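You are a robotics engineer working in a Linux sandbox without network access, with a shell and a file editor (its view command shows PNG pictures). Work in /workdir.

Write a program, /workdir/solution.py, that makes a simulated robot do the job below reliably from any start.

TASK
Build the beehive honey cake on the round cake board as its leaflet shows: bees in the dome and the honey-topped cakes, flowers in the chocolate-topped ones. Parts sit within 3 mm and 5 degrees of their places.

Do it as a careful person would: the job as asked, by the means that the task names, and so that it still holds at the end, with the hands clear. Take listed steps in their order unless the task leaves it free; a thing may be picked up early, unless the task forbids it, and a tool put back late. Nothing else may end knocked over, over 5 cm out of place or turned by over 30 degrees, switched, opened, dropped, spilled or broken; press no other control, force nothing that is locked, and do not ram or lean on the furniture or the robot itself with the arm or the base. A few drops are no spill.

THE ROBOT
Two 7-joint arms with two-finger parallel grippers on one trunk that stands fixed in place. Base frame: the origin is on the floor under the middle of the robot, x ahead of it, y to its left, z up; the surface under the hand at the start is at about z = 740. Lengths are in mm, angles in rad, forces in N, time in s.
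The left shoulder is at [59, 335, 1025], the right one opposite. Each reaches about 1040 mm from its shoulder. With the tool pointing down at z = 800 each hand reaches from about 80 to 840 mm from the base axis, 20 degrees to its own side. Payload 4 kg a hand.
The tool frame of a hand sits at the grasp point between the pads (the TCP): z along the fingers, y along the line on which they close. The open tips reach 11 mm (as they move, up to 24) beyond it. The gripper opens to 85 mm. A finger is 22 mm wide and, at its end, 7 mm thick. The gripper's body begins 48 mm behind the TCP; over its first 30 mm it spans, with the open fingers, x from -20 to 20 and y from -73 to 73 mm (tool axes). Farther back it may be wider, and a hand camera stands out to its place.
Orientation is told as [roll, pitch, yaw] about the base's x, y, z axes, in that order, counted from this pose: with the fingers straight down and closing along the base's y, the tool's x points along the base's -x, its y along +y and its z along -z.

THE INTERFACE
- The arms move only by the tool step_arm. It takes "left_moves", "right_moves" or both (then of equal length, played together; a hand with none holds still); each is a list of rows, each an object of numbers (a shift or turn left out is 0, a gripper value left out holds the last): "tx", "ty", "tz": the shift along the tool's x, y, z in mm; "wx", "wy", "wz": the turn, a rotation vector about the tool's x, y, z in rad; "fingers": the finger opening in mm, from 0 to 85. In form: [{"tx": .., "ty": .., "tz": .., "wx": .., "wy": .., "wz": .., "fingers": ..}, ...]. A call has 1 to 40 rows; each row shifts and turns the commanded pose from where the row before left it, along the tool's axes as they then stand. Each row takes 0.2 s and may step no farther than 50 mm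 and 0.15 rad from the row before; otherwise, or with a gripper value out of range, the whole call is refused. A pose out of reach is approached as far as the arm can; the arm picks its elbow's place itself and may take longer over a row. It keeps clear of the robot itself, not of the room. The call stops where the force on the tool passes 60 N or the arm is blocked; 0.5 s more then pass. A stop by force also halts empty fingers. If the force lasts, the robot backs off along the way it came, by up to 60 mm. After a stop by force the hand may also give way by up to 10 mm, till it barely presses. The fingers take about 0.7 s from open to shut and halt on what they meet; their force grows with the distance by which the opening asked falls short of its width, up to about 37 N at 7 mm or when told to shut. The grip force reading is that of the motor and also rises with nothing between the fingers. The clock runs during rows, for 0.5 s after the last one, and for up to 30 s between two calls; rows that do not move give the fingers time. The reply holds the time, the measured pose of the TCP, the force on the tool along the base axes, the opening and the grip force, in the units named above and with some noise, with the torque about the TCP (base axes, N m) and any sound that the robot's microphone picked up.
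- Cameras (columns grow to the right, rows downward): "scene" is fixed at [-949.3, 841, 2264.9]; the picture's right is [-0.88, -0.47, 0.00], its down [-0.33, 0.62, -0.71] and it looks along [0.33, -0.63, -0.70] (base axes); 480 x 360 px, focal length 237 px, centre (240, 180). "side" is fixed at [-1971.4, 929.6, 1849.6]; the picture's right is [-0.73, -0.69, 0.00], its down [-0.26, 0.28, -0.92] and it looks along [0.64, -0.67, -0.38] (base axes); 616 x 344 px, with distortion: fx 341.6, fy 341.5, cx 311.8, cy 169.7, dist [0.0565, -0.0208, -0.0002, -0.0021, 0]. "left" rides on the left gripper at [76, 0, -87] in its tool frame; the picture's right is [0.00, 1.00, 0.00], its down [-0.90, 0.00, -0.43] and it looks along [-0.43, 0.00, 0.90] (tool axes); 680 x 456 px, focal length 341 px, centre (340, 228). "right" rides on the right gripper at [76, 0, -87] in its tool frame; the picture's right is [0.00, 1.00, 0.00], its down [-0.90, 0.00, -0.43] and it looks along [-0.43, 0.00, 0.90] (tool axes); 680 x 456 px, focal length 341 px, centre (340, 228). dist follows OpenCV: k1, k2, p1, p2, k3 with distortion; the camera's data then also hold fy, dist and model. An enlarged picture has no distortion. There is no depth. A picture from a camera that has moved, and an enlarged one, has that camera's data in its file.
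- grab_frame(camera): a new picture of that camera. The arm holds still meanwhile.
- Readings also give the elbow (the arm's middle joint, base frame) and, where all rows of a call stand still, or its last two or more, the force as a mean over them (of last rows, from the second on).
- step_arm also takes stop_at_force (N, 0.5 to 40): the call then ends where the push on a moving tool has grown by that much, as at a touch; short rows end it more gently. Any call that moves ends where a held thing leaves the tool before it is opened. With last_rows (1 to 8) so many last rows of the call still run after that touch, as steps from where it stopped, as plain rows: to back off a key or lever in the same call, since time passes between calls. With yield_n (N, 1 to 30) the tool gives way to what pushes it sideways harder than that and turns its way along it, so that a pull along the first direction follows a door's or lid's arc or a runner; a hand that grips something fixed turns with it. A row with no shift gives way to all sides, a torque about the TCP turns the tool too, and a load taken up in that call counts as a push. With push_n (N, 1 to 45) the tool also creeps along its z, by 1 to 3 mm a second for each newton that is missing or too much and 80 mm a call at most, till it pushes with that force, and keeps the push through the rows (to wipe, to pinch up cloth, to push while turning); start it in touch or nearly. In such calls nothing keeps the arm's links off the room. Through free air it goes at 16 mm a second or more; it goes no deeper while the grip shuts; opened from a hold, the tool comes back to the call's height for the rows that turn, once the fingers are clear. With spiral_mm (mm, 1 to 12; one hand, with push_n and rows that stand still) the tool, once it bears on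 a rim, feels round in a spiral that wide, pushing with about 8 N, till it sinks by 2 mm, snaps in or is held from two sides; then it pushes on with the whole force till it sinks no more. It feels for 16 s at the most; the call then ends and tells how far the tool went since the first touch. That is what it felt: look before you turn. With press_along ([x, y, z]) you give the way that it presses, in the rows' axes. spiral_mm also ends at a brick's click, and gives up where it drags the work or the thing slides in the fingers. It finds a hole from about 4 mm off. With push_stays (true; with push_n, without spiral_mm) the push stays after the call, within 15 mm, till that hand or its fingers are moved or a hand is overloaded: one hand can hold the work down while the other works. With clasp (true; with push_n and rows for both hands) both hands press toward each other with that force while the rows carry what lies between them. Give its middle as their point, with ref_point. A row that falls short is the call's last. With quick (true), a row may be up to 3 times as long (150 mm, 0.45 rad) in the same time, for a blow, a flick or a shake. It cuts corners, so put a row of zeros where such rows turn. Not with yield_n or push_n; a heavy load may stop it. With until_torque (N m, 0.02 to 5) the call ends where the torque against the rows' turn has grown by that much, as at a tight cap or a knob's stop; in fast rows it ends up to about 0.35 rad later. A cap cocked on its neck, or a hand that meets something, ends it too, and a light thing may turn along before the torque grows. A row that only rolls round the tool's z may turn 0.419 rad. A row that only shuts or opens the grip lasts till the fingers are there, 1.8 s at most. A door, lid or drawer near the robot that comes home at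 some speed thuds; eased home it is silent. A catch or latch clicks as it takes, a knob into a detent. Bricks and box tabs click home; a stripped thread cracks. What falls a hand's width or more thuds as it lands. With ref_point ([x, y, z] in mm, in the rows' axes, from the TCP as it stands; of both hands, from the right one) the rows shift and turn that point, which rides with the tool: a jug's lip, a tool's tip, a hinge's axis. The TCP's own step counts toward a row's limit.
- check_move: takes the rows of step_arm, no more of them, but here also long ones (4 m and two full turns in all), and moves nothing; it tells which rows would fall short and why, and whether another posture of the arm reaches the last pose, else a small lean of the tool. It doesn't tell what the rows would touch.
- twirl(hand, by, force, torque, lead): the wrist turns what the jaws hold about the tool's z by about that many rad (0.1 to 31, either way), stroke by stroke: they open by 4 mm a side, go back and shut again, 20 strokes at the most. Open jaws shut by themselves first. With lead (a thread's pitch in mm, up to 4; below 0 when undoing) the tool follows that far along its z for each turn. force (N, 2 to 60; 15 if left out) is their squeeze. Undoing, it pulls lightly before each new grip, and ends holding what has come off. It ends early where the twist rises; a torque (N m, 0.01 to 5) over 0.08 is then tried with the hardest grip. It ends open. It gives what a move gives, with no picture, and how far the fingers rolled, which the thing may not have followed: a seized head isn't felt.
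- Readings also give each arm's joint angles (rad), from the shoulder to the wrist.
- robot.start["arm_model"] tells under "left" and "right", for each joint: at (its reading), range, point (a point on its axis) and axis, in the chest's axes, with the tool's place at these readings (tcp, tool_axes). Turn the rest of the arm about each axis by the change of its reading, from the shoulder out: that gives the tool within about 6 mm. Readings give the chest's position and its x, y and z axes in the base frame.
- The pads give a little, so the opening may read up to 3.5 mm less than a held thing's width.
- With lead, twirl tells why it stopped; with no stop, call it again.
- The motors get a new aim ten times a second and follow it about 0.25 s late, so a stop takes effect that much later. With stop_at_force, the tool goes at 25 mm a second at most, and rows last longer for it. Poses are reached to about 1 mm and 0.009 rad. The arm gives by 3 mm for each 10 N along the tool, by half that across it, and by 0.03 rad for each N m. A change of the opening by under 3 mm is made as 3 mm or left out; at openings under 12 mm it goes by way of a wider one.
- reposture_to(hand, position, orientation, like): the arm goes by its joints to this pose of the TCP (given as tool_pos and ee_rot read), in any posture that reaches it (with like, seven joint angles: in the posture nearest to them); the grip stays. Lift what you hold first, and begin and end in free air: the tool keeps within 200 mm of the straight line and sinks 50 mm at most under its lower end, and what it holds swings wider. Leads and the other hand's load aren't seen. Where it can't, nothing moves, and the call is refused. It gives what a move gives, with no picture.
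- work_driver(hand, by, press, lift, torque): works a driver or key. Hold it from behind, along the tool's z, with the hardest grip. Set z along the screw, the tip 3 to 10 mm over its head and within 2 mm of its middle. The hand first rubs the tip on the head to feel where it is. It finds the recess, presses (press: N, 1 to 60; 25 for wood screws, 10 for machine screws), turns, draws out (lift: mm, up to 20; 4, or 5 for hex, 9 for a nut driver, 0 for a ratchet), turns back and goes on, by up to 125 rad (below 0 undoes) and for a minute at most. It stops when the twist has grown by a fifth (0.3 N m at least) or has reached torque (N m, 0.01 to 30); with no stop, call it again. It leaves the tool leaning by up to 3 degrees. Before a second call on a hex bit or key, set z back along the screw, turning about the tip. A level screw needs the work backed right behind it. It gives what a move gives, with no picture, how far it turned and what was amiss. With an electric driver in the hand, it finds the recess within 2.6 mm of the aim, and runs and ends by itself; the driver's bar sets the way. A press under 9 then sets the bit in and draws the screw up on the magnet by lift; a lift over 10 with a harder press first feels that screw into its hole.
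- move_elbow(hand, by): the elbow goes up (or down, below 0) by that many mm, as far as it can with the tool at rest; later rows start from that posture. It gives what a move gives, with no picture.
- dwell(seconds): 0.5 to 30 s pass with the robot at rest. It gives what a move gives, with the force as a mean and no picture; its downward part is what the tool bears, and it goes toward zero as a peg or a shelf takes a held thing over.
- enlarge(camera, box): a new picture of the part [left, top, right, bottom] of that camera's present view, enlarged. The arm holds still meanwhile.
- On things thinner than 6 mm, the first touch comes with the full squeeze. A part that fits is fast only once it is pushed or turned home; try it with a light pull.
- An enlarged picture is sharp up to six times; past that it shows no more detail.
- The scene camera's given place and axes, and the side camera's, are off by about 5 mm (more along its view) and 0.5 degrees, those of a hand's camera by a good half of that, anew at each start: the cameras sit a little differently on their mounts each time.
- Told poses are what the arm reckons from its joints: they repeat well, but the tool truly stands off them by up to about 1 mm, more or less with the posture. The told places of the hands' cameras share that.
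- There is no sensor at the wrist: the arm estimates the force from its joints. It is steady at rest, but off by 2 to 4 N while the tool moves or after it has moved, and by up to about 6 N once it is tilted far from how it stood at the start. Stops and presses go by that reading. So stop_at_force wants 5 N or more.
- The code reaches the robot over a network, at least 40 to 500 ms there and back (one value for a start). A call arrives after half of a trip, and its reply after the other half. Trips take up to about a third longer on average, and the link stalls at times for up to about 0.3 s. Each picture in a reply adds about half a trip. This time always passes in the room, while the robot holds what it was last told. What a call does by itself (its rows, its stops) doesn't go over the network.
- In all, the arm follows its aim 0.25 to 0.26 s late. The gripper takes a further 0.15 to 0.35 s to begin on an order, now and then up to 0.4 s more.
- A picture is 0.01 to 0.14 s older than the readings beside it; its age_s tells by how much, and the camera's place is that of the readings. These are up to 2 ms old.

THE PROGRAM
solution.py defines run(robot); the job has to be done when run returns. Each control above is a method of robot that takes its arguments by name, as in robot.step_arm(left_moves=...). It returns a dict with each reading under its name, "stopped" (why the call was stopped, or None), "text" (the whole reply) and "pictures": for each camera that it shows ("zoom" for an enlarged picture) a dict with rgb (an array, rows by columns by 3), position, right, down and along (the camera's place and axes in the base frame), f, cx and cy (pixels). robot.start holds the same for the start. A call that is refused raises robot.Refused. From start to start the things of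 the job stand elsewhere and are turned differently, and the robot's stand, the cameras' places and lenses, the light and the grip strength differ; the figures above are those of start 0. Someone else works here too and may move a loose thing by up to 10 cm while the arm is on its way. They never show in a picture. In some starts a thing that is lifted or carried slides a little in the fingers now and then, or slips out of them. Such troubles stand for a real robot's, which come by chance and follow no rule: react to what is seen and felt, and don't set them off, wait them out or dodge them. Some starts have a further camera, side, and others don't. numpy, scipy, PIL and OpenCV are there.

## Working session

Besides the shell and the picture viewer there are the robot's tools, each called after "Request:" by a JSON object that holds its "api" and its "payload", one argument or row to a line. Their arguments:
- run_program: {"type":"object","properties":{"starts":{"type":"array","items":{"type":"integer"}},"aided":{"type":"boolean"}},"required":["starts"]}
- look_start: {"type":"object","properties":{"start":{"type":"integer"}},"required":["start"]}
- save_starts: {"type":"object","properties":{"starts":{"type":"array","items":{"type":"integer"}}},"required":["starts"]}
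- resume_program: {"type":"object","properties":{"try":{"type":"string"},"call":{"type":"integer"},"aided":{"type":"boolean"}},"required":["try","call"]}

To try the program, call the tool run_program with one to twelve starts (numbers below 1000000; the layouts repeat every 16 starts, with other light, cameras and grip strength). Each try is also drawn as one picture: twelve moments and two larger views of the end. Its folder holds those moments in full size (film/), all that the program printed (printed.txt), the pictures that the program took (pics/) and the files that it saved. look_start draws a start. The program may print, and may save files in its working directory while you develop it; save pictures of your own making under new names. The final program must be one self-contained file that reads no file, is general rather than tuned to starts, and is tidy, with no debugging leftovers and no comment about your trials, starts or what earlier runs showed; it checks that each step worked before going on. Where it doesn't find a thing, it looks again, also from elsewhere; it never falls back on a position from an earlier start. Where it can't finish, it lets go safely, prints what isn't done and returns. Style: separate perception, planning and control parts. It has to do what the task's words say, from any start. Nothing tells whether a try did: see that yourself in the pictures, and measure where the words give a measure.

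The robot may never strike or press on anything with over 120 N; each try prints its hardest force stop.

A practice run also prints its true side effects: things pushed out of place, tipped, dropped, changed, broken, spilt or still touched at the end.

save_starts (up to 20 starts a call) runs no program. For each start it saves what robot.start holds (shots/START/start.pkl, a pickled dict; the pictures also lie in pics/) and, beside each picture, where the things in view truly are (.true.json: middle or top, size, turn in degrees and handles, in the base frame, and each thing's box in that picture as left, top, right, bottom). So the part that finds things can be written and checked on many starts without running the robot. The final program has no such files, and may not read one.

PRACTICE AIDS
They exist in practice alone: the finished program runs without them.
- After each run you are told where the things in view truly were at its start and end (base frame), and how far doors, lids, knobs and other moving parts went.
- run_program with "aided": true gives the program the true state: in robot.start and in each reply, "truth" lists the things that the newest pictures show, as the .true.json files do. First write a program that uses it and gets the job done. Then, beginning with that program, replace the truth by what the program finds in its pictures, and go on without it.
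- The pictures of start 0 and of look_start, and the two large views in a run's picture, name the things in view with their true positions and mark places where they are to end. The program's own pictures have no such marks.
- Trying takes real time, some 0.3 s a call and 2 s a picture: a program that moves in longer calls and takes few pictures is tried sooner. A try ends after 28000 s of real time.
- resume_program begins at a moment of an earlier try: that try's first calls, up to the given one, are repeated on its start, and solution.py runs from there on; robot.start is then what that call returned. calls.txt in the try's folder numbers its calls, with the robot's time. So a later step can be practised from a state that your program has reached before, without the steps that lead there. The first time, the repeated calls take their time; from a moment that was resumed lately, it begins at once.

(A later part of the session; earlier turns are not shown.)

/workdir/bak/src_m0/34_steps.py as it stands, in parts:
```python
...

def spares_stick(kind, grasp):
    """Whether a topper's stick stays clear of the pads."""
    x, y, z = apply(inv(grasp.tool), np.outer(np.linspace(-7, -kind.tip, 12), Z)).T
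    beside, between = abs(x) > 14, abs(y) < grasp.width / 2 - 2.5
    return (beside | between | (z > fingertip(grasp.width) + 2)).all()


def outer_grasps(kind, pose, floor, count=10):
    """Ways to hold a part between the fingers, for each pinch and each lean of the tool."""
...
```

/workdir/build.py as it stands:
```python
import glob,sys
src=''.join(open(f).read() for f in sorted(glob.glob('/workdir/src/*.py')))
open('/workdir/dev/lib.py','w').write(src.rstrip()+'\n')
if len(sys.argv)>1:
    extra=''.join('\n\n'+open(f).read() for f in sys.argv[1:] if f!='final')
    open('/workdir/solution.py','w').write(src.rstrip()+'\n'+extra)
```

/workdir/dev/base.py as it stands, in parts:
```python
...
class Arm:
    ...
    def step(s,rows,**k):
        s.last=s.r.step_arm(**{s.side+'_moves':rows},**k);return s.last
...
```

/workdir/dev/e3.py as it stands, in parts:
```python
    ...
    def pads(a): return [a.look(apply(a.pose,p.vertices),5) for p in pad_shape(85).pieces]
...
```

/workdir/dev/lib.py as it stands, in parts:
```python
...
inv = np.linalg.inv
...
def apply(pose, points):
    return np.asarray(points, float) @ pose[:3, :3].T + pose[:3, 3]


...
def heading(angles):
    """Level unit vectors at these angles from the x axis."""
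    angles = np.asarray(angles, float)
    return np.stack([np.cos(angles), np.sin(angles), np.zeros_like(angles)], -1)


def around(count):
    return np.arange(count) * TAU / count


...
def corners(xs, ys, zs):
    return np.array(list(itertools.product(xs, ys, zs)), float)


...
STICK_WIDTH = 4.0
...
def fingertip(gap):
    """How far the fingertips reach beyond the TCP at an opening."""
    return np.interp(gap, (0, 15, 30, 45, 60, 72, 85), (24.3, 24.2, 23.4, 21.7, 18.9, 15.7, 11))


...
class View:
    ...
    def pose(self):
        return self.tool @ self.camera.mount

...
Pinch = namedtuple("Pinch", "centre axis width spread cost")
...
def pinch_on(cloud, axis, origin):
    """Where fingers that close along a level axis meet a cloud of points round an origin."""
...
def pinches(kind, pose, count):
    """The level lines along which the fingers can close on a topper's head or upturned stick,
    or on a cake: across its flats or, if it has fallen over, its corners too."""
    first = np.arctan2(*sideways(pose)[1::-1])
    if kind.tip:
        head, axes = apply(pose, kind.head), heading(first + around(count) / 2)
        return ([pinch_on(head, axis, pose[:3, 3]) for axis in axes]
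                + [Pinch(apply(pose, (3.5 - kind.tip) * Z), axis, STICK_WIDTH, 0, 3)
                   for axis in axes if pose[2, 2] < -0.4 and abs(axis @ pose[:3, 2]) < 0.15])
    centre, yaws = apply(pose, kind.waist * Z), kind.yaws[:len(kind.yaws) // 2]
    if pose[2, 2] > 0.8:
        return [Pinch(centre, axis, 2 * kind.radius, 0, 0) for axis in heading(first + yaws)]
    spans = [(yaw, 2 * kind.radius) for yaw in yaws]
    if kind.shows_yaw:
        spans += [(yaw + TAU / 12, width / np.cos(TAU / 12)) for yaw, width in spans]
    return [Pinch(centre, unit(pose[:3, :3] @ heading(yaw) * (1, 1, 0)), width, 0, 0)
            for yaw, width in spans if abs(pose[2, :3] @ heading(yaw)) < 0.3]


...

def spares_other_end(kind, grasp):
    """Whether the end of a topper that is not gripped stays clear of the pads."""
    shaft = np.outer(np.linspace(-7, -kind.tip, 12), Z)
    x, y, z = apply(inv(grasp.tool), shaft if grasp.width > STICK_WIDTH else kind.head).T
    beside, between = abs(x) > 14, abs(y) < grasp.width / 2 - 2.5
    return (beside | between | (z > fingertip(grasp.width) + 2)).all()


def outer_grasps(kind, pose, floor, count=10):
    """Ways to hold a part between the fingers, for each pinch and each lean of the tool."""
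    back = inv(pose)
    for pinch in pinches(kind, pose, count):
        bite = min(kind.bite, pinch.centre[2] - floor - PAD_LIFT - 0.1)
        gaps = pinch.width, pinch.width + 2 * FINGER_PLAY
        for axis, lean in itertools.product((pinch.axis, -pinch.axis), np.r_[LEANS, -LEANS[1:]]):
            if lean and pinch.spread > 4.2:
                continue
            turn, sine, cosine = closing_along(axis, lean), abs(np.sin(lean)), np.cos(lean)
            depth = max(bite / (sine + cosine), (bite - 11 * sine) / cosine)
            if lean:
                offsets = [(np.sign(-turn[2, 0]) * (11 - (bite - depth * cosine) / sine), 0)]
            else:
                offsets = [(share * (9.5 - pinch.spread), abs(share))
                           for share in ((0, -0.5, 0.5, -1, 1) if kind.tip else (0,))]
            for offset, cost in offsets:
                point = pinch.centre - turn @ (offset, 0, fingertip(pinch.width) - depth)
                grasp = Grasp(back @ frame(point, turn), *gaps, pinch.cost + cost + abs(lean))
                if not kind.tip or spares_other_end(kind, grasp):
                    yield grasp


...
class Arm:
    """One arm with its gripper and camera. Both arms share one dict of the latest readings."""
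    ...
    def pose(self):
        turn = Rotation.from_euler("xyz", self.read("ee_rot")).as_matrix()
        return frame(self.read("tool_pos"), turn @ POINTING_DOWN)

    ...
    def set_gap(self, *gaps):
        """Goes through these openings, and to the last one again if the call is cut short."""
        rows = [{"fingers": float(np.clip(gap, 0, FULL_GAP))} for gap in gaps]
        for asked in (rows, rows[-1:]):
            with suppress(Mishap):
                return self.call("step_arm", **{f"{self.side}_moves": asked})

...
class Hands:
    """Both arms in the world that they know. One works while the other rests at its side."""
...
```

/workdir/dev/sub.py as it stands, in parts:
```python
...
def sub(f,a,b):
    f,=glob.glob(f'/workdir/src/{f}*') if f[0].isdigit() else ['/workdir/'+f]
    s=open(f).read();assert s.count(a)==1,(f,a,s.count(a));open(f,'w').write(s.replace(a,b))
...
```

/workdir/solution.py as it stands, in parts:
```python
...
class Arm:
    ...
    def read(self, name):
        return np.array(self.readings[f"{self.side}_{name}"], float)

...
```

View /workdir/view/a.png

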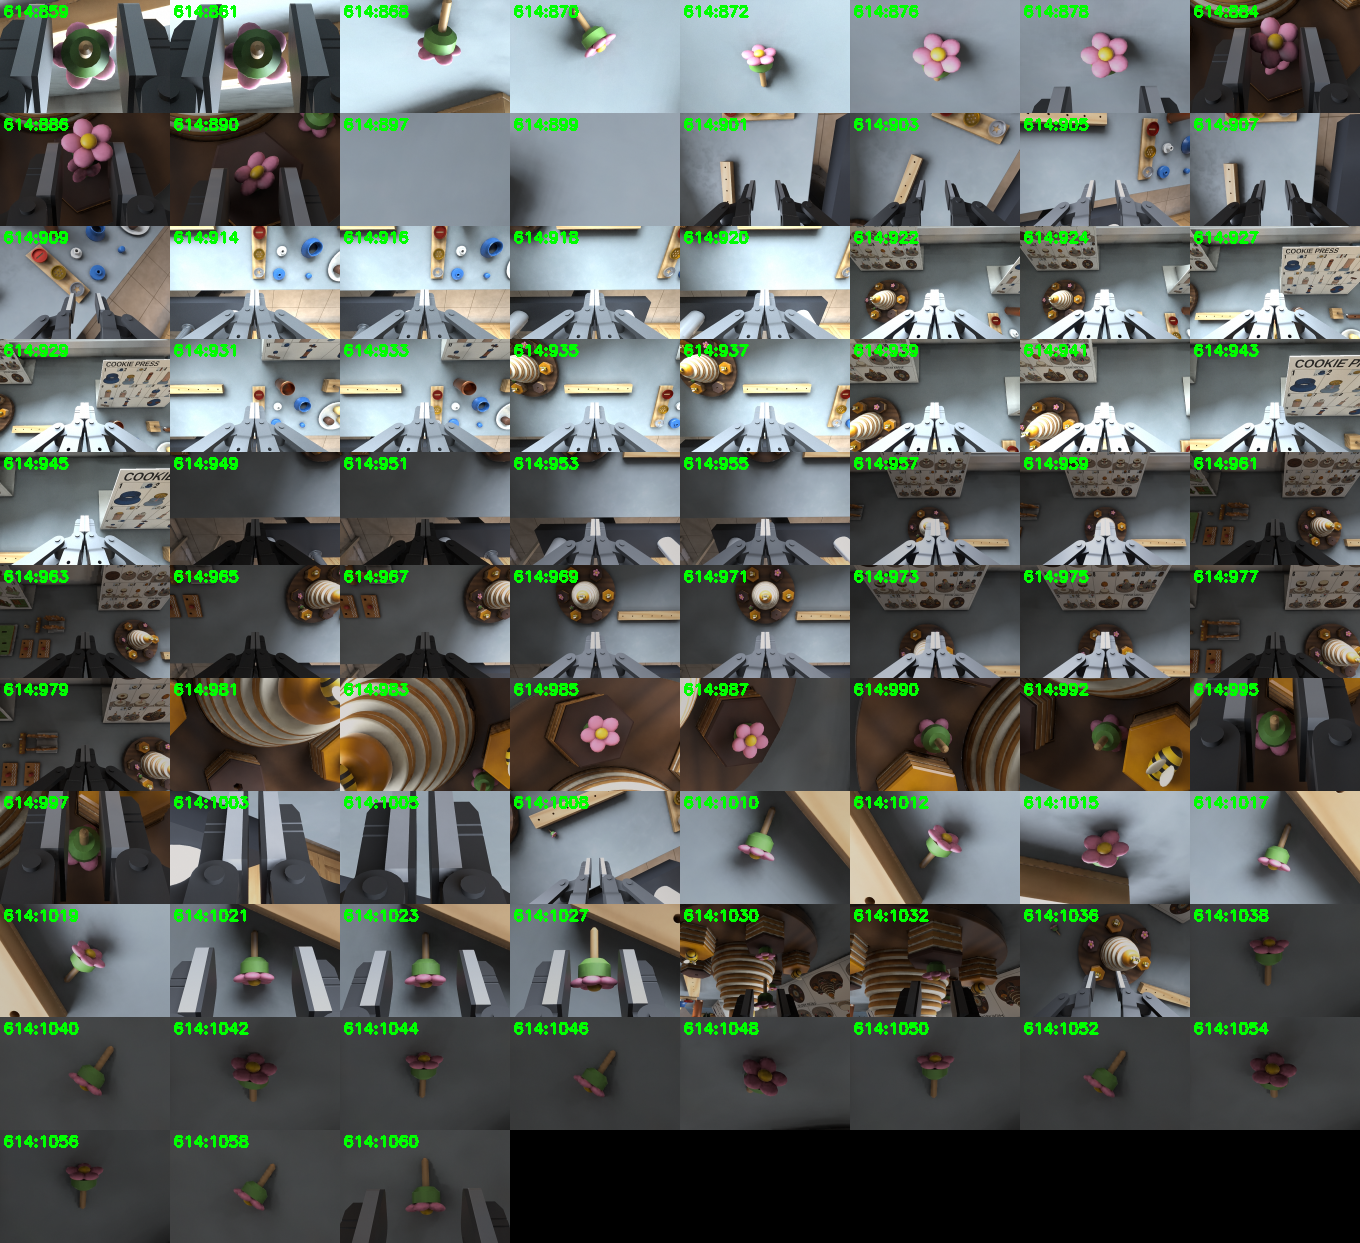

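```bash
cd /workdir && cat dev/x_miss.py dev/state.py dev/y7.py dev/rec.py; cat dev/log.py; cat dev/mocks.sh; grep -n "STICK_WIDTH" src/*.py; ls runs | tail -30 | tr '\n' ' '
```

```text
# MISS: put numbers that are aimed beside the hole; DROP: those let go there without the check
MISS,DROP=(1,3),(5,7,9,11,13,15,17,19)
_N=[0];_put=Hands.put;_align=Arm.align;_missed=Hands.has_missed;_OFF=[None]
def put(h,step,limits):
    if h.load.kind.tip and step.site.base:
        _N[0]+=1;rng=np.random.default_rng(int(G['r'].last['time']*10))
        if _N[0] in MISS+DROP:
            _OFF[0]=(rng.uniform(4,7) if _N[0] in MISS else rng.uniform(6,20))*heading(rng.uniform(0,TAU));say('TEST','miss' if _N[0] in MISS else 'drop',_OFF[0])
    try: return _put(h,step,limits)
    finally: _OFF[0]=None
def align(a,goal,play): return _align(a,goal if _OFF[0] is None or play>1 else shifted(goal,_OFF[0]),play)
def missed(h,cake):
    r=_missed(h,cake);say('  missed?',r,_OFF[0] is not None);return r and _N[0] not in DROP
Hands.put=put;Arm.align=align;Hands.has_missed=missed
import sys
open('/workdir/dev/_state.py','w').write('STATE=%r\n'%open(f'/workdir/runs/{sys.argv[1]}/ck{sys.argv[2]}.pkl','rb').read())
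# can a fallen topper be planned for? python3 -m dev.y7 RUN seed n where
from dev.ev import *
from collections import Counter
run,seed,n,where=sys.argv[1],int(sys.argv[2]),int(sys.argv[3]),sys.argv[4];rng=np.random.default_rng(seed)
S=pickle.load(open(max(glob.glob(f'runs/{run}/ck*.pkl'),key=lambda f:int(f.split('ck')[-1][:-4])),'rb'))
class Robot:
    start=pickle.load(open('shots/0/start.pkl','rb'))
    def grab_frame(s,camera): return dict(pictures=s.start['pictures'])
def job():
    j=Job(Robot());T=j.world.things=things_of(S['things']);j.world.set_clutter(S['cells'][np.unique(S['cells'][:,:2],axis=0,return_index=True)[1]])
    for p,i in zip(j.places,S['parts']): p.part=T[i]
    for a in j.hands.arms: a.aim=a.home;a.readings[a.side+'_joint angles']=a.linkage.home
    return j
C=Counter()
for it in range(n):
    j=job();W=j.world;pl=j.places[rng.integers(14,20)];t=pl.part;k=t.kind;b=j.board
    mode=rng.choice(['side','side','head','lean']) if where=='board' else rng.choice(['side','head'])
    for _ in range(9999):
        if mode=='side': R=[r for r in k.rests if r[2,2]<.8];R=R[rng.integers(len(R))][:3,:3]
        elif mode=='head': R=spin(rng.uniform(0,7)*Z)@spin(np.pi*X)
        else: R=spin(rng.uniform(0,7)*Z)@spin(rng.uniform(2.3,2.8)*Y)@spin(rng.uniform(0,7)*Z)
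        r=rng.uniform(60,118) if where=='board' else rng.uniform(135,175);fl=b.top[2] if where=='board' else TABLE
        xy=b.position+r*heading(rng.uniform(0,7));t.pose=frame((*xy[:2],fl-(k.shape.cloud@R[2]).min()),R);t.base=b if where=='board' else None
        P=apply(t.pose,k.shape.cloud);room=W.room(np.c_[P,np.zeros(len(P))],[t,t.base])
        st=apply(t.pose,np.outer(np.linspace(-12,-k.tip,9),Z));sr=W.room(np.c_[st,np.full(9,2)],[t,t.base])
        if room>-.3 and sr>-.5 and (mode!='lean' or sr<.5): break
    t0=time.time();res='direct';step=plan_step(W,j.hands.arms,t,[goal_site(pl,b)])
    if not step:
        res='aside';step=plan_step(W,j.hands.arms,t,table_sites(W,t,True))
    for m,o in enumerate(W.neighbours(t)):
        if step: break
        W.forget(o);res='dig%d'%(m+1);step=plan_step(W,j.hands.arms,t,table_sites(W,t,True))
    if not step: res='FAIL'
    C[mode,res]+=1
    if res not in('direct','dig1') or os.environ.get('V'): print(k.name[6:],mode,'r %.0f'%r,'az %.0f'%np.degrees(np.arctan2(*(xy-b.position)[1::-1])),res,step and 'w%.0f c%.0f'%(step.grasp.width,step.cost),'%.0fs'%(time.time()-t0),flush=True)
print(sorted((str(a),b,c) for (a,b),c in C.items()))
import pickle,time
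np.set_printoptions(precision=2,suppress=True,linewidth=200)
class Recorder:
    def __init__(s,robot):
        s.robot=robot;s.start=robot.start;s.Refused=robot.Refused;s.last={k:v for k,v in robot.start.items() if k not in('pictures','arm_model')};s.n=0;s.calls=0;s.truth=robot.start.get('truth')
    def __getattr__(s,name):
        def call(**k):
            r=getattr(s.robot,name)(**k);s.calls+=1
            if r.get('pictures'):
                s.truth=r.get('truth');pic=dict(list(r['pictures'].values())[0]);pic['png']=cv2.imencode('.png',pic.pop('rgb'))[1]
                pickle.dump(dict(pic=pic,side=k['camera'],r=s.last,truth=s.truth,call=s.calls),open('p%03d.pkl'%s.n,'wb'));s.n+=1
            elif 'time' in r: s.last={k:v for k,v in r.items() if k!='pictures'}
            return r
        return call
def fs(f): return '%s yaw %.1f tilt %.1f q %.2f seen %.2f'%(f.pose[:3,3],np.degrees(yaw_of(f.pose)),np.degrees(tilt_of(f.pose)),f.quality,f.seen)
# development instrumentation: records pictures and prints what the job believes
import sys,traceback
NAME={'round cake board':BOARD,'doorway cake layer':DOORWAY,'widest plain cake layer':LAYERS[1],'wide cake layer':LAYERS[2],'medium cake layer':LAYERS[3],'narrow cake layer':LAYERS[4],'solid cake layer':LAYERS[5],'glazed cake dome':DOME,'honey-topped comb cake':HONEY,'chocolate-topped comb cake':CHOCOLATE,'sugar bee':BEE,'sugar flower':FLOWER}
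G={};EV=[];LOG=open('log.txt','w')
def say(*a): print('%4.0f c%d'%(G['r'].last['time'],G['r'].calls),*a,file=LOG,flush=True)
def mid(kind,pose):
    h=kind.shape.cloud;return apply(pose,(h.min(0)+h.max(0))/2)
def vs(kind,pose):
    T=G['r'].truth;T=T['things'] if isinstance(T,dict) else T
    c=[u for u in T or [] if NAME.get(u['name']) is kind]
    if not c: return ''
    u=min(c,key=lambda u:norm(u['centre']-mid(kind,pose)));return 'ERR %s true yaw %s tilt %s foot %s'%((mid(kind,pose)-u['centre']).round(1),u['yaw'],u['tilt'],u['foot_top_z'][0])
def desc(T): return 'lean %.0f az %.0f cam%s'%(np.degrees(np.arccos(-T[2,2].round(6))),np.degrees(np.arctan2(T[1,2],T[0,2])) if T[2,2]>-.999 else np.degrees(np.arctan2(T[1,0],T[0,0])),'^' if T[2,0]>.05 else 'v' if T[2,0]<-.05 else '-')
def dump(things): return [(KINDS.index(t.kind),t.pose,things.index(t.base) if t.base in things else None,t.studied,t.lost) for t in things]
def after(owner,name,fn):
    old=owner[name] if isinstance(owner,dict) else getattr(owner,name)
    def new(*a,**k):
        t0=time.process_time();r=old(*a,**k);G['dt']=time.process_time()-t0;fn(r,*a,**k);return r
    if isinstance(owner,dict): owner[name]=new
    else: setattr(owner,name,new)
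def _track(r,view,thing,things,earlier=()):
    EV.append(dict(ev='track',pic=view.i,things=dump(things),i=things.index(thing) if thing in things else None,earlier=[v.i for v in earlier],fit=r and tuple(r)))
    say('  p%d'%view.i,thing.kind.name[:9],'NONE' if r is None else fs(r)+' d %s '%(r.pose[:3,3]-thing.position).round(1),vs(thing.kind,thing.pose if r is None else r.pose))
def _held(r,view,kind,held,*a,**k):
    EV.append(dict(ev='held',pic=view.i,kind=KINDS.index(kind),held=held,fit=r and r.pose));q=r and 'q %.2f'%r.quality;r=r and r.pose
    say('  p%d'%view.i,'held',q,'NONE' if r is None else 'd %s turn %s'%((r[:3,3]-held[:3,3]).round(1),np.degrees(spin_vector(r@inv(held))).round(1)),vs(kind,view.tool@(held if r is None else r)))
def _plan(st,world,arms,part,goals,grip=None,*a):
    say('PLAN',part.kind.name,part.position.round(),'%.0fs'%G['dt'],st and '%s cost %.1f w%.1f %s > %s %s'%(st.arm.side,st.cost,st.grasp.width,'HELD' if grip else desc(part.pose@st.grasp.tool),'goal' if st.site in goals else 'hold' if st.site.base else 'table',desc(st.pose@st.grasp.tool)))
    if not grip: checkpoint()
def checkpoint():
    j=G['job'];T=j.world.things
    pickle.dump(dict(things=dump(T),cells=np.array(j.world.clutter.data),parts=[T.index(p.part) if p.part in T else None for p in j.places],cams={a.side:(a.camera.mount,a.camera.cast) for a in j.hands.arms},active=j.hands.active.side),open('ck%d.pkl'%G['r'].calls,'wb'))
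def _look(v,arm,*a,**k): v.i=G['r'].n-1
after(globals(),'track',_track);after(globals(),'track_held',_held);after(globals(),'plan_step',_plan);after(Arm,'look',_look)
after(globals(),'detect',lambda r,views,kinds,*a:say('detect p%d %.0fs'%(views[-1].i,G['dt']),[(t.kind.name[:9],t.position.round().tolist()) for t in r] if len(kinds)<5 else ('missing',[k.name for k in KINDS for _ in range(k.count-sum(t.kind is k for t in [*r,*a[0]]))])))
after(globals(),'fit_pads',lambda f,*a:say('cal %.2f'%f.quality))
after(Arm,'set_gap',lambda r,a,*g:say('  gap asked %.1f is %.1f force %.1f'%(g[-1],a.gap,a.read('grip_force'))))
after(Arm,'steady_grip',lambda r,a:say('  steady %.1f %.1f'%(a.gap,r)))
after(Arm,'lower_to',lambda r,a,z,*k:say('  lowered off',np.r_[a.offset(G['goal'])[:2],a.pose[2,3]-z].round(1),'F',a.read('wrist_force'),'gap %.1f grip %.1f'%(a.gap,a.read('grip_force'))))
after(Arm,'align',lambda r,a,g,p:G.update(goal=g))
after(Job,'find_doorway',lambda r,j,t:say('door yaw %.1f'%np.degrees(yaw_of(t.pose)),vs(t.kind,t.pose)))
def mis(j,p):
    if p.part not in j.world.things or not j.board: return '-'
    r=misplacement(p,j.board);return '%.1f/%.1f'%(r[0],np.degrees(r[1]))
after(Job,'is_filled',lambda r,j,p,*l:l and p.part and p.part.base and l[0] is AIMED_AT and say('CHECK',p.kind.name,mis(j,p),r))
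after(Job,'inspect',lambda r,j:say('INSPECT',*[mis(j,p)+'' if j.is_filled(p) else '!'+mis(j,p) for p in j.places]))
after(Job,'fill',lambda r,j,p:say('FILL',j.places.index(p),p.kind.name,r))
after(globals(),'examine',lambda f,V,t,*a:say('STUDY p%d %.0fs'%(V[0].i,G['dt']),t.kind.name[:9],t.position.round(),'NONE' if not f else fs(f),vs(t.kind,f.pose if f else t.pose)))
after(Hands,'lay_down',lambda r,h:say('LAID DOWN'))
after(Mishap,'__init__',lambda r,s,*a:say('MISHAP',*a))
def _job(r,j,robot):
    G['job']=j;S=globals().get('STATE')
    if S:
        S=pickle.loads(S);T=j.world.things=[Thing(KINDS[k],p,None,*s[:2]) for k,p,b,*s in S['things']];j.world.set_clutter(S['cells'][np.unique(S['cells'][:,:2],axis=0,return_index=True)[1]])
        for t,(k,p,b,*s) in zip(T,S['things']): t.base=None if b is None else T[b]
        for p,i in zip(j.places,S['parts']): p.part=None if i is None else T[i]
        for a in j.hands.arms:
            a.camera.mount,a.camera.cast=S['cams'][a.side]
            if a.side==S['active']: j.hands.active=a
        j.wake=lambda:None
after(Job,'__init__',_job)
_run=run
def run(robot):
    G['r']=Recorder(robot)
    try: _run(G['r'])
    except Exception: traceback.print_exc(file=LOG);print(traceback.format_exc()[-400:])
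    finally:
        pickle.dump(EV,open('events.pkl','wb'));pickle.dump({a.side:a.camera.mount for a in G['job'].hands.arms},open('mounts.pkl','wb'));checkpoint();say('END cpu %.0f'%time.process_time())
#!/bin/bash
# dev/mocks.sh seed pdrop pmove RUN...
export OMP_NUM_THREADS=1 OPENBLAS_NUM_THREADS=1; s=$1;a=$2;b=$3;shift 3
printf '%s\n' "$@" | xargs -P2 -I{} sh -c "python3 -m dev.mock {} $s $a $b > /tmp/m_{}.txt 2>&1"
for r in "$@"; do grep -v -E "isn't where|left the tool" /tmp/m_$r.txt | tail -${N:-8} | sed -E 's/\[ +/[/g; s/  +/ /g; s/\.( |\])/\1/g'; done
src/10_kit.py:8:STICK_WIDTH = 4.0
src/10_kit.py:212:    profile = (STICK_WIDTH / 2, top), (STICK_WIDTH / 2, 1.5 - tip), (0.8, -tip)
src/34_steps.py:112:                + [Pinch(apply(pose, (3.5 - kind.tip) * Z), axis, STICK_WIDTH, 0, 3)
src/34_steps.py:139:    x, y, z = apply(inv(grasp.tool), shaft if grasp.width > STICK_WIDTH else kind.head).T
062_start213 062_start234 062_start404 062_start406 063_start403 063_start407 063_start408 063_start409 063_start410 063_start501 064_start512 064_start513 064_start514 064_start523 064_start524 064_start525 065_start501 066_start501 067_start608 067_start609 067_start610 067_start611 067_start612 067_start613 068_start614 068_start615 068_start616 068_start617 068_start618 068_start619 
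```

```bash
cd /workdir && export OMP_NUM_THREADS=1 && cat > /tmp/e1.py <<'E'
from dev.sub import *
sub('34','''        head, axes = apply(pose, kind.head), heading(first + around(count) / 2)
        return ([pinch_on(head, axis, pose[:3, 3]) for axis in axes]
                + [Pinch(apply(pose, (3.5 - kind.tip) * Z), axis, STICK_WIDTH, 0, 3)
                   for axis in axes if pose[2, 2] < -0.4 and abs(axis @ pose[:3, 2]) < 0.15])
''','''        head, axes = apply(pose, kind.head), heading(first + around(count) / 2)
        return [pinch_on(head, axis, pose[:3, 3]) for axis in axes]
''')
E
PYTHONPATH=. python3 /tmp/e1.py && python3 build.py && cat dev/sub.py && (timeout 500 python3 -m dev.y7 067_start610 1 30 table > /tmp/a.txt 2>&1 & timeout 500 python3 -m dev.y7 067_start612 2 30 board > /tmp/b.txt 2>&1; wait; cat /tmp/a.txt /tmp/b.txt)
```

```text
import glob
def sub(f,a,b):
    f,=glob.glob(f'/workdir/src/{f}*') if f[0].isdigit() else ['/workdir/'+f]
    s=open(f).read();assert s.count(a)==1,(f,a,s.count(a));open(f,'w').write(s.replace(a,b))
def between(f,a,z,b):
    f,=glob.glob(f'/workdir/src/{f}*') if f[0].isdigit() else ['/workdir/'+f]
    s=open(f).read();assert s.count(a)==1,(f,a,s.count(a));i=s.index(a);j=s.index(z,i+1) if z else len(s);open(f,'w').write(s[:i]+b+s[j:])
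flower side r 138 az -29 FAIL None 3s
[('head', 'direct', 21), ('side', 'FAIL', 1), ('side', 'direct', 8)]
flower lean r 88 az -8 aside w22 c4 6s
bee lean r 101 az 67 aside w20 c3 1s
bee lean r 113 az 10 aside w14 c3 7s
bee lean r 81 az -66 aside w18 c8 4s
[('head', 'dig1', 1), ('head', 'direct', 3), ('lean', 'aside', 4), ('lean', 'dig1', 3), ('lean', 'direct', 4), ('side', 'dig1', 5), ('side', 'direct', 10)]
```

```bash
cd /workdir && export OMP_NUM_THREADS=1 && cat > /tmp/e2.py <<'E'
from dev.sub import *
sub('34','''    """The level lines along which the fingers can close on a topper's head or upturned stick,
    or on a cake: across its flats or, if it has fallen over, its corners too."""''','''    """The level lines along which the fingers can close on a topper's head (its stick is too thin
    for a gentle grip), or on a cake: across its flats or, if it has fallen over, its corners."""''')
between('34','def spares_other_end','def outer_grasps','''def spares_stick(kind, grasp):
    """Whether a topper's stick stays clear of the pads."""
    x, y, z = apply(inv(grasp.tool), np.outer(np.linspace(-7, -kind.tip, 12), Z)).T
    beside, between = abs(x) > 14, abs(y) < grasp.width / 2 - 2.5
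    return (beside | between | (z > fingertip(grasp.width) + 2)).all()


''')
sub('34','spares_other_end(kind, grasp)','spares_stick(kind, grasp)')
sub('10','STICK_WIDTH = 4.0\n','STICK_RADIUS = 2.0\n')
sub('10','(STICK_WIDTH / 2, top), (STICK_WIDTH / 2, 1.5 - tip)','(STICK_RADIUS, top), (STICK_RADIUS, 1.5 - tip)')
E
PYTHONPATH=. python3 /tmp/e2.py && python3 build.py && awk 'length>100' src/*.py; grep -n "STICK_" src/*.py
cat > dev/x_drop.py <<'E'
# a topper on its way to a hole is let fall somewhere on the way, now and then
_N=[0];_put=Hands.put;_follow=Arm.follow;_ARM=[None];DROPS={}
def put(h,step,limits):
    k=h.load.kind;key=id(h.load)
    if k.tip and step.site.base and DROPS.get(key,0)<2:
        DROPS[key]=DROPS.get(key,0)+1;_ARM[0]=np.random.default_rng(int(G['r'].last['time']*10))
    try: return _put(h,step,limits)
    finally: _ARM[0]=None
def follow(a,poses,**o):
    rng,_ARM[0]=_ARM[0],None
    if rng is not None and len(poses)>3:
        i=int(len(poses)*rng.uniform(.3,1))or 1;_follow(a,poses[:i]);g=a.gap;say('TEST drop at',a.pose[:3,3].round());a.set_gap(g+9);a.set_gap(g);poses=poses[i:]
    return _follow(a,poses,**o)
Hands.put=put;Arm.follow=follow
E
for r in 608 610 613; do grep -E "FILL 16" -A1 runs/067_start$r/log.txt | cut -c1-150; done; cat src/32_world.py | head -150
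```

```text
src/10_kit.py:8:STICK_RADIUS = 2.0
src/10_kit.py:212:    profile = (STICK_RADIUS, top), (STICK_RADIUS, 1.5 - tip), (0.8, -tip)
 985 c553 FILL 16 sugar bee True
 985 c553 PLAN sugar flower [ 618. -426.  768.] 0s right cost 1.4 w22.2 lean 26 az -77 cam^ > goal lean 30 az 73 cam^
 865 c542 FILL 16 sugar bee True
 865 c542 PLAN sugar flower [ 729. -344.  768.] 0s right cost 1.0 w22.2 lean 15 az -16 cam^ > goal lean 18 az -4 cam^
 927 c516 FILL 16 sugar bee True
 927 c516 PLAN sugar flower [ 713. -381.  768.] 0s right cost 1.4 w22.2 lean 35 az -85 cam^ > goal lean 36 az 73 cam^
def placed(poses, balls):
    """Balls given in a moving frame, at these poses of it."""
    poses = np.asarray(poses)
    centres = balls[..., :3] @ poses[..., :3, :3].swapaxes(-1, -2) + poses[..., None, :3, 3]
    return np.concatenate([centres, np.broadcast_to(balls[..., 3:], centres[..., :1].shape)], -1)


def headroom(balls):
    """How high over the table each set of balls is."""
    return (balls[..., 2] - balls[..., 3]).min(-1) - TABLE


class World:
    """What stands on the table: the things of the kit, and pillars round everything else."""

    AMPLE = 30.0             # more room than this is not told apart

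    def __init__(self):
        self.things, self.furnishings = [], np.empty((0, 3))
        self.set_clutter([])

    def set_clutter(self, tops):
        cells = [(x, y, z) for x, y, top in tops for z in np.arange(top, TABLE - CELL / 2, -CELL)]
        self.tops, self.clutter = np.reshape(tops, (-1, 3)), cKDTree(np.reshape(cells, (-1, 3)))
        if not self.furnishings.size:
            self.furnishings = self.tops

    def is_furnished(self, point):
        """Whether something other than the kit has stood at a point from the first."""
        return (flat_distance(self.furnishings, point) < 20).any()

    def all_of(self, kind):
        return [thing for thing in self.things if thing.kind is kind]

    def lacks(self, kind):
        return len(self.all_of(kind)) < kind.count

    def resting_on(self, base):
        return [thing for thing in self.things if thing.base is base]

    def besides(self, thing):
        return [other for other in self.things if other is not thing]

    def under(self, thing):
        """The highest thing that lies beneath this one's middle; None for the table."""
        middle = apply(thing.pose, thing.kind.middle)
        below = [other for other in self.besides(thing)
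                 if other.top[2] < middle[2] and not self.bears(thing, other)
                 and other.kind.shape.distance(other.pose, (*middle[:2], other.top[2] - 10)) < 0]
        return max(below, key=lambda other: other.top[2], default=None)

    def bears(self, base, thing):
        return thing.base is not None and (thing.base is base or self.bears(base, thing.base))

    def is_covered(self, part):
        """Whether a part has to be there, as it bears a thing that is not lost."""
        return part.kind in PARTS and any(self.bears(part, thing) and not thing.lost
                                          for thing in self.things)

    def taking_up(self, part, site):
        """The other things that lie where the part is to go."""
        return [thing for thing in self.resting_on(site.base) if thing is not part
                and flat_distance(thing.position, site.poses[0][:3, 3])
                < thing.kind.radius + part.kind.radius + 4]

    def neighbours(self, part):
        """The parts that may be in a hand's way to this one: the loose ones, then the cakes
        round the hive; the nearest first."""
        apart = {other: flat_distance(other.position, part.position) - other.kind.radius
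                 for other in self.besides(part)
                 if other.kind in ((HONEY, CHOCOLATE) if other.base else PARTS)}
        near = [other for other in apart
                if apart[other] < part.kind.radius + (30 if other.base else 70)]
        return sorted(near, key=lambda other: (other.base is not None, apart[other]))

    def forget(self, thing):
        for load in self.resting_on(thing):
            self.forget(load)
        self.things.remove(thing)

    def correct(self, thing, pose):
        """Takes a new measurement of a thing; what it carries goes along."""
        for load in self.resting_on(thing):
            self.correct(load, pose @ inv(thing.pose) @ load.pose)
        thing.pose = pose

    def room(self, balls, without=()):
        """The least room that each set of balls has; the table doesn't count."""
        if balls.size > 80_000:
            return np.concatenate([self.room(half, without) for half in np.array_split(balls, 2)])
        points, radii = balls[..., :3].reshape(-1, 3), balls[..., 3].ravel()
        apart = self.clutter.query(points, distance_upper_bound=radii.max(initial=0) + 40)[0]
        apart -= CELL / 3
        for thing in self.things:
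            if thing not in without:
                low, high, pad = thing.hull.min(0), thing.hull.max(0), radii[:, None] + self.AMPLE
                near = ((points > low - pad) & (points < high + pad)).all(1)
                apart[near] = np.minimum(apart[near],
                                         thing.kind.shape.distance(thing.pose, points[near]))
        return np.minimum(apart - radii, self.AMPLE).reshape(balls.shape[:-1]).min(-1)

    def room_around(self, part):
        return self.room(np.r_[part.position, 20][None], [part, part.base])

    def free_spots(self, part, count):
        """Roomy points of the table, well apart, as near as may be to where both arms reach."""
        points = corners(range(380, 701, 20), range(-400, 461, 20), (TABLE,))
        balls = np.c_[points + 10 * Z, np.full(len(points), part.kind.radius + 25)]
        room, spots = self.room(balls[:, None], [part]), []
        for index in np.argsort(flat_distance(points, (520, 0)) - 15 * room):
            if room[index] > 0 and all(norm(points[index] - spot) > 140 for spot in spots):
                spots.append(points[index])
        return spots[:count]


def ways(start, goal, stride=35.0):
    """Paths from one tool pose to another that go up, across and down; low ones come first."""
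    middle = (start[:3, 3] + goal[:3, 3]) / 2
    detours = itertools.product((0, 35, 70, 110, 160, 220, 290), (0, 120, 240))
    for rise, back in sorted(detours, key=lambda detour: detour[0] + detour[1] / 2):
        cruise = min(start[2, 3], goal[2, 3]) + rise
        first, last = (shifted(pose, max(0, cruise - pose[2, 3]) * Z) for pose in (start, goal))
        via = np.r_[middle[0] - back, middle[1], (first[2, 3] + last[2, 3]) / 2]
        up = glide(start, first, stride) + [first] if cruise > start[2, 3] else []
        down = [last] + glide(last, goal, stride) if cruise > goal[2, 3] else []
        for across in sorted((glide(first, last, stride, turns, via) for turns in (0, 1, -1)),
                             key=len)[:2]:
            yield up + across + down


def route(world, linkage, joints, start, goal, balls, without=(), margin=0.05):
    """A free path that the arm can follow, and the joint angles at its end; or None."""
    ends = placed([start, goal], balls)
    at_ends = np.minimum(world.room(ends, without), headroom(ends)) - 2
    if at_ends[1] < -2:
        return None
    for path in ways(start, goal):
        swept = placed(path, balls)
        away = flat_distance(swept[:, None, 0], ends[:, 0])
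        needed = np.minimum(20, (at_ends + 0.2 * away).min(1))
        if (np.minimum(world.room(swept, without), headroom(swept)) >= needed).all():
            end = linkage.follow(joints, path, margin)
            if end is not None:
                return path, end
    return None


def viewpoints(world, arm, target, eyes):
    """Tool poses that show the target from one of the eyes, as (cost, pose); the best first."""
    forward = unit((target - arm.linkage.shoulder) * (1, 1, 0))
```

```bash
cd /workdir && cat > dev/states.py <<'E'
# python3 dev/states.py RUN:call:time ... : several checkpoints, chosen by the robot's time
import sys
S={float(t):open(f'/workdir/runs/{r}/ck{c}.pkl','rb').read() for r,c,t in (a.split(':') for a in sys.argv[1:])}
open('/workdir/dev/_state.py','w').write('''STATES=%r
_run0=run
def run(robot):
    globals()['STATE']=STATES[min(STATES,key=lambda t:abs(t-robot.start['time']))];_run0(robot)
'''%S)
E
python3 dev/states.py 067_start608:553:985 067_start610:542:865 067_start613:516:927 && python3 build.py dev/_state.py dev/rec.py dev/log.py dev/x_drop.py && python3 -c "import ast;ast.parse(open('solution.py').read())"
```

```text
(no output)
```

Request:
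{"api": "resume_program", "payload": {
  "try": "067_start608",
  "call": 553
}}

```text
start 608: the program ran to its end; ended at 1656 s after 371 calls; force stops 0; side effects: hc pick4 broken; picture: runs/069_start608/film.png
truly, at the start (base frame, mm): round cake board middle [653.0, 95.0, 753.0], turned -89.0 degrees; doorway cake layer middle [458.0, 364.0, 748.0], turned 85.0 degrees; widest plain cake layer middle [754.0, 300.0, 748.0], turned -91.0 degrees; wide cake layer middle [845.0, 448.0, 748.0], turned 9.0 degrees; medium cake layer middle [611.0, 476.0, 748.0], turned 119.0 degrees; narrow cake layer middle [788.0, -430.0, 748.0], turned 140.0 degrees; solid cake layer middle [865.0, -184.0, 748.0], turned -74.0 degrees; glazed cake dome middle [718.0, -277.0, 751.0], turned -153.0 degrees; honey-topped comb cake middle [614.0, -96.0, 756.0], turned 132.0 degrees; chocolate-topped comb cake middle [762.0, -102.0, 756.0], turned 165.0 degrees; honey-topped comb cake middle [949.0, -159.0, 756.0], turned 13.0 degrees; chocolate-topped comb cake middle [405.0, -113.0, 756.0], turned 88.0 degrees; honey-topped comb cake middle [335.0, -245.0, 756.0], turned -17.0 degrees; chocolate-topped comb cake middle [623.0, -249.0, 756.0], turned -124.0 degrees; sugar bee middle [682.0, -129.0, 747.0], turned -154.0 degrees; sugar flower middle [617.0, -425.0, 756.0], turned -166.0 degrees
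truly, at the end (base frame, mm): round cake board middle [653.0, 95.0, 753.0], turned -89.0 degrees; doorway cake layer middle [653.0, 96.0, 768.0], turned -89.0 degrees; widest plain cake layer middle [653.0, 96.0, 784.0], turned -120.0 degrees; wide cake layer middle [653.0, 95.0, 800.0], turned -79.0 degrees; medium cake layer middle [652.0, 95.0, 816.0], turned 76.0 degrees; narrow cake layer middle [653.0, 95.0, 832.0], turned -58.0 degrees; solid cake layer middle [653.0, 95.0, 848.0], turned -42.0 degrees; glazed cake dome middle [653.0, 96.0, 867.0], turned -92.0 degrees; honey-topped comb cake middle [655.0, 4.0, 776.0], turned 91.0 degrees; chocolate-topped comb cake middle [575.0, 47.0, 776.0], turned -89.0 degrees; honey-topped comb cake middle [572.0, 139.0, 776.0], turned -29.0 degrees; chocolate-topped comb cake middle [651.0, 186.0, 776.0], turned 151.0 degrees; honey-topped comb cake middle [730.0, 143.0, 776.0], turned 32.0 degrees; chocolate-topped comb cake middle [732.0, 51.0, 776.0], turned 152.0 degrees; sugar bee middle [572.0, 139.0, 791.0], turned -89.0 degrees; sugar flower middle [576.0, 47.0, 790.0], turned 55.0 degrees
sugar flower: the sugar flower isn't where it was
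sugar flower: the sugar flower isn't where it was
sugar flower: the sugar flower isn't where it was
sugar flower: the sugar flower isn't where it was
sugar flower: the sugar flower isn't where it was
sugar flower: the sugar flower isn't where it was
sugar flower: the sugar flower isn't where it was
sugar flower: the sugar flower isn't where it was
sugar flower: the sugar flower isn't where it was
sugar flower: stopped in row 1 (right hand): the held thing left the tool
```

Request:
{"api": "resume_program", "payload": {
  "try": "067_start610",
  "call": 542
}}

```text
start 610: the program ran to its end; ended at 2863 s after 1040 calls; force stops 2, the hardest at 74 N; side effects: hc layer1 broken; hc layer5 broken; hc layer6 broken; hc dome broken; picture: runs/070_start610/film.png
truly, at the start (base frame, mm): round cake board middle [619.0, 47.0, 753.0], turned -89.0 degrees; doorway cake layer middle [463.0, 438.0, 748.0], turned -132.0 degrees; widest plain cake layer middle [640.0, 268.0, 748.0], turned -177.0 degrees; wide cake layer middle [804.0, 395.0, 748.0], turned 60.0 degrees; medium cake layer middle [507.0, 274.0, 748.0], turned -174.0 degrees; narrow cake layer middle [743.0, -218.0, 748.0], turned 2.0 degrees; solid cake layer middle [663.0, -350.0, 748.0], turned -6.0 degrees; glazed cake dome middle [575.0, -467.0, 751.0], turned -152.0 degrees; honey-topped comb cake middle [796.0, -318.0, 756.0], turned 45.0 degrees; chocolate-topped comb cake middle [398.0, 44.0, 756.0], turned 35.0 degrees; honey-topped comb cake middle [655.0, -220.0, 756.0], turned -63.0 degrees; chocolate-topped comb cake middle [402.0, -414.0, 756.0], turned 67.0 degrees; honey-topped comb cake middle [704.0, -123.0, 756.0], turned -88.0 degrees; chocolate-topped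 comb cake middle [594.0, -139.0, 756.0], turned -170.0 degrees; sugar bee middle [430.0, -254.0, 747.0], turned 63.0 degrees; sugar bee middle [759.0, -406.0, 747.0], turned -98.0 degrees
truly, at the end (base frame, mm): round cake board middle [619.0, 47.0, 753.0], turned -89.0 degrees; doorway cake layer middle [620.0, 48.0, 766.0], turned -88.0 degrees; widest plain cake layer middle [622.0, 49.0, 778.0], turned 155.0 degrees; wide cake layer middle [626.0, 54.0, 792.0], turned 95.0 degrees; medium cake layer middle [624.0, 50.0, 807.0], turned 175.0 degrees; narrow cake layer middle [622.0, 45.0, 819.0], turned 5.0 degrees; solid cake layer middle [616.0, 44.0, 828.0], turned 26.0 degrees; glazed cake dome middle [471.0, 65.0, 748.0], turned -90.0 degrees; honey-topped comb cake middle [420.0, -20.0, 756.0], turned 45.0 degrees; chocolate-topped comb cake middle [661.0, -260.0, 756.0], turned -24.0 degrees; honey-topped comb cake middle [680.0, -161.0, 756.0], turned 165.0 degrees; chocolate-topped comb cake middle [380.0, -220.0, 756.0], turned 38.0 degrees; honey-topped comb cake middle [380.0, 119.0, 756.0], turned 82.0 degrees; chocolate-topped comb cake middle [380.0, -120.0, 756.0], turned 23.0 degrees; sugar bee middle [582.0, -308.0, 747.0], turned -175.0 degrees; sugar flower middle [523.0, 268.0, 746.0], turned -92.0 degrees
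sugar flower: stopped in row 5 (right hand): the force on the tool passed its limit at 70 N (the readings are from after the stop)
sugar flower: stopped in row 5 (left hand): the force on the tool passed its limit at 74 N (the readings are from after the stop)
sugar flower: the sugar flower isn't where it was
sugar flower: the sugar flower isn't where it was
sugar flower: the sugar flower isn't where it was
sugar flower: the sugar flower isn't where it was
sugar flower: the sugar flower isn't where it was
sugar flower: it lies otherwise than it seemed
sugar flower: stopped in row 1 (right hand): the held thing left the tool
sugar flower: the sugar flower isn't where it was
sugar flower: the sugar flower isn't where it was
sugar flower: the sugar flower isn't where it was
sugar flower: the sugar flower isn't where it was
sugar flower: the sugar flower isn't where it was
sugar flower: the sugar flower isn't where it was
sugar flower: the sugar flower isn't where it was
sugar flower: the sugar flower isn't where it was
sugar bee: the sugar bee isn't where it was
sugar bee: the sugar bee isn't where it was
sugar flower: the sugar flower isn't where it was
sugar flower: the sugar flower isn't where it was
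sugar flower: the sugar flower isn't where it was
sugar bee: the sugar bee isn't where it was
Not in place: 1 x doorway layer, 1 x widest plain layer, 1 x wide layer, 1 x medium layer, 1 x narrow layer, 1 x solid layer, 1 x dome, 3 x honey-topped cake, 3 x chocolate-topped cake, 4 x sugar bee, 3 x sugar flower
```

Request:
{"api": "resume_program", "payload": {
  "try": "067_start613",
  "call": 516
}}

```text
start 613: the program ran to its end; ended at 3074 s after 1163 calls; force stops 0; side effects: hc pick5 on the floor; picture: runs/071_start613/film.png
truly, at the start (base frame, mm): round cake board middle [641.0, 156.0, 753.0], turned -89.0 degrees; doorway cake layer middle [590.0, 532.0, 748.0], turned 87.0 degrees; widest plain cake layer middle [716.0, 365.0, 748.0], turned -78.0 degrees; wide cake layer middle [754.0, 507.0, 748.0], turned -93.0 degrees; medium cake layer middle [559.0, 382.0, 748.0], turned -66.0 degrees; narrow cake layer middle [964.0, -122.0, 748.0], turned -156.0 degrees; solid cake layer middle [847.0, -294.0, 748.0], turned 8.0 degrees; glazed cake dome middle [684.0, -202.0, 751.0], turned -120.0 degrees; honey-topped comb cake middle [464.0, 118.0, 756.0], turned 98.0 degrees; chocolate-topped comb cake middle [678.0, -60.0, 756.0], turned 140.0 degrees; honey-topped comb cake middle [767.0, -69.0, 756.0], turned 166.0 degrees; chocolate-topped comb cake middle [611.0, -177.0, 756.0], turned -84.0 degrees; honey-topped comb cake middle [437.0, -145.0, 756.0], turned -145.0 degrees; chocolate-topped comb cake middle [429.0, -348.0, 756.0], turned 43.0 degrees; sugar bee middle [681.0, -266.0, 747.0], turned -53.0 degrees; sugar flower middle [598.0, -260.0, 756.0], turned -4.0 degrees
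truly, at the end (base frame, mm): round cake board middle [641.0, 156.0, 753.0], turned -89.0 degrees; doorway cake layer middle [640.0, 156.0, 768.0], turned -90.0 degrees; widest plain cake layer middle [642.0, 156.0, 784.0], turned -92.0 degrees; wide cake layer middle [641.0, 156.0, 800.0], turned -107.0 degrees; medium cake layer middle [641.0, 157.0, 816.0], turned -67.0 degrees; narrow cake layer middle [640.0, 156.0, 832.0], turned 129.0 degrees; solid cake layer middle [641.0, 156.0, 848.0], turned 52.0 degrees; glazed cake dome middle [642.0, 156.0, 867.0], turned -150.0 degrees; honey-topped comb cake middle [718.0, 203.0, 776.0], turned 91.0 degrees; chocolate-topped comb cake middle [720.0, 113.0, 776.0], turned 91.0 degrees; honey-topped comb cake middle [561.0, 200.0, 776.0], turned 91.0 degrees; chocolate-topped comb cake middle [562.0, 108.0, 776.0], turned -29.0 degrees; honey-topped comb cake middle [642.0, 66.0, 776.0], turned -149.0 degrees; chocolate-topped comb cake middle [639.0, 248.0, 776.0], turned 31.0 degrees; sugar flower middle [639.0, 248.0, 790.0], turned 55.0 degrees; star die middle [355.0, -478.0, 763.0], turned -90.0 degrees
sugar flower: the sugar flower isn't where it was
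sugar flower: the sugar flower isn't where it was
sugar flower: it lies otherwise than it seemed
sugar flower: the sugar flower isn't where it was
sugar flower: the sugar flower isn't where it was
sugar flower: it lies otherwise than it seemed
sugar flower: the sugar flower isn't where it was
sugar flower: the sugar flower isn't where it was
sugar flower: stopped in row 12 (left hand): the force on the tool changed by as much as was asked
sugar flower: the sugar flower isn't where it was
sugar flower: it lies otherwise than it seemed
sugar bee: the sugar bee isn't where it was
sugar bee: the sugar bee isn't where it was
sugar bee: the sugar bee isn't where it was
sugar bee: the sugar bee isn't where it was
sugar bee: the sugar bee isn't where it was
sugar bee: the sugar bee isn't where it was
Not in place: 1 x sugar bee
```

```bash
cd /workdir; head -30 runs/070_start610/log.txt | cut -c1-200; grep -n "c54[0-9]" runs/067_start610/log.txt | cut -c1-200; sed -n 536,548p runs/067_start610/calls.txt; head -3 runs/070_start610/calls.txt;  sed -n 540,552p runs/070_start610/calls.txt
```

```text
 865 c2 CHECK chocolate-topped cake 0.5/0.2 True
 865 c2 CHECK chocolate-topped cake 0.2/0.4 True
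 865 c2 CHECK chocolate-topped cake 0.4/0.3 True
 865 c2 PLAN sugar flower [ 729. -344.  768.] 0s right cost 1.0 w22.2 lean 15 az -16 cam^ > goal lean 18 az -4 cam^
 866 c3   gap asked 30.2 is 31.5 force 0.1
 871 c5   p2 sugar flo [ 728.56 -344.63  767.7 ] yaw 38.1 tilt 1.6 q 0.99 seen 0.99 d [-0.4 -0.5  0. ]  
 872 c7   p3 sugar flo [ 728.56 -344.68  767.7 ] yaw 38.0 tilt 1.2 q 0.97 seen 0.99 d [ 0. -0.  0.]  
 877 c10   lowered off [-0.7 -0.5  0.5] F [-0.9  1.3  3.6] gap 31.5 grip 0.1
 878 c11   gap asked 21.8 is 22.4 force 1.8
 883 c13 TEST drop at [703. -61. 867.]
 884 c14   gap asked 31.4 is 31.1 force 0.1
 886 c15   gap asked 22.4 is 22.0 force 0.1
 887 c17   p4 held q 0.51 d [-8.1 -8.1 -2. ] turn [ -1.8 -54.5   0.5] 
 887 c17   p4 chocolate [697.84   3.59 760.  ] yaw -88.5 tilt 0.0 q 0.91 seen 0.65 d [-1.   0.5  0. ]  
 893 c21   p5 held q 0.60 d [ 1.4 -9.   2.1] turn [  2.4 -68.6   6.4] 
 893 c21   p5 chocolate [698.08   3.3  760.  ] yaw -88.0 tilt 0.0 q 0.86 seen 0.65 d [ 0.2 -0.3  0. ]  
 898 c22 MISHAP stopped in row 5 (right hand): the force on the tool passed its limit at 70 N (the readings are from after the stop)
 899 c24   p6 held q 0.72 d [-0.  -0.6 -0.1] turn [-0.1 -4.9 -0.3] 
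 899 c24 PLAN sugar flower [702.  14. 856.] 5s None
 912 c26 MISHAP stopped in row 8 (right hand): the arm was blocked (forearm on something outside)
 913 c27 MISHAP stopped in row 4 (right hand): the arm was blocked (forearm on something outside)
 914 c28   gap asked 30.2 is 30.1 force 0.0
 916 c29 LAID DOWN
 937 c40 PLAN sugar flower [ 385. -176.  768.] 0s left cost 0.9 w22.2 lean 15 az -110 cam^ > goal lean 12 az 2 cam^
 937 c40 MISHAP the arm has no free way
 958 c44   p12 sugar flo [ 384.36 -176.7   767.7 ] yaw 15.8 tilt 2.4 q 0.92 seen 0.99 d [-0.1 -0.9  0. ]  
 960 c46   p13 sugar flo [ 384.36 -176.68  767.7 ] yaw 15.7 tilt 1.9 q 0.92 seen 0.99 d [0. 0. 0.]  
 962 c47   lowered off [0.3 0.1 0. ] F [-1.2 -1.5  1.7] gap 30.8 grip 0.0
 964 c48   gap asked 21.8 is 22.4 force 1.8
 969 c50 TEST drop at [ 519. -100.  908.]
407: 863 c540   gap asked 30.9 is 31.5 force 0.1
408: 865 c542   p181 sugar bee [538.75  90.92 798.  ] yaw -88.6 tilt 0.5 q 0.97 seen 0.85 d [-0.2 -0.2  0. ]  
409: 865 c542 CHECK sugar bee 0.3/0.6 True
410: 865 c542 FILL 16 sugar bee True
411: 865 c542 PLAN sugar flower [ 729. -344.  768.] 0s right cost 1.0 w22.2 lean 15 az -16 cam^ > goal lean 18 az -4 cam^
412: 866 c543   gap asked 30.2 is 31.5 force 0.1
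413: 870 c545   p182 sugar flo [ 728.63 -344.6   767.7 ] yaw 38.0 tilt 1.8 q 1.00 seen 0.99 d [-0.3 -0.4  0. ]  
414: 872 c547   p183 sugar flo [ 728.65 -344.75  767.7 ] yaw 38.1 tilt 0.4 q 1.00 seen 0.99 d [ 0.  -0.1  0. ]  
415: 874 c548   lowered off [-1.3 -0.2  0.2] F [-0.5  1.5  2.8] gap 31.5 grip 0.0
416: 876 c549   gap asked 21.8 is 22.4 force 1.4
536 858.9 s step_arm
537 859.0 s enlarge
538 861.7 s step_arm
539 861.8 s enlarge
540 863.1 s step_arm
541 865.0 s step_arm
542 865.1 s enlarge
543 866.1 s step_arm
544 870.4 s step_arm
545 870.4 s enlarge
546 872.1 s step_arm
547 872.2 s enlarge
548 874.5 s step_arm
1 0.1 s grab_frame
2 0.2 s grab_frame
3 0.3 s enlarge
540 863.1 s step_arm
541 865.0 s step_arm
542 865.1 s enlarge
543 865.3 s grab_frame
544 865.4 s grab_frame
545 866.5 s step_arm
546 870.7 s step_arm
547 870.8 s enlarge
548 872.5 s step_arm
549 872.5 s enlarge
550 873.8 s step_arm
551 875.0 s step_arm
552 877.2 s step_arm
```

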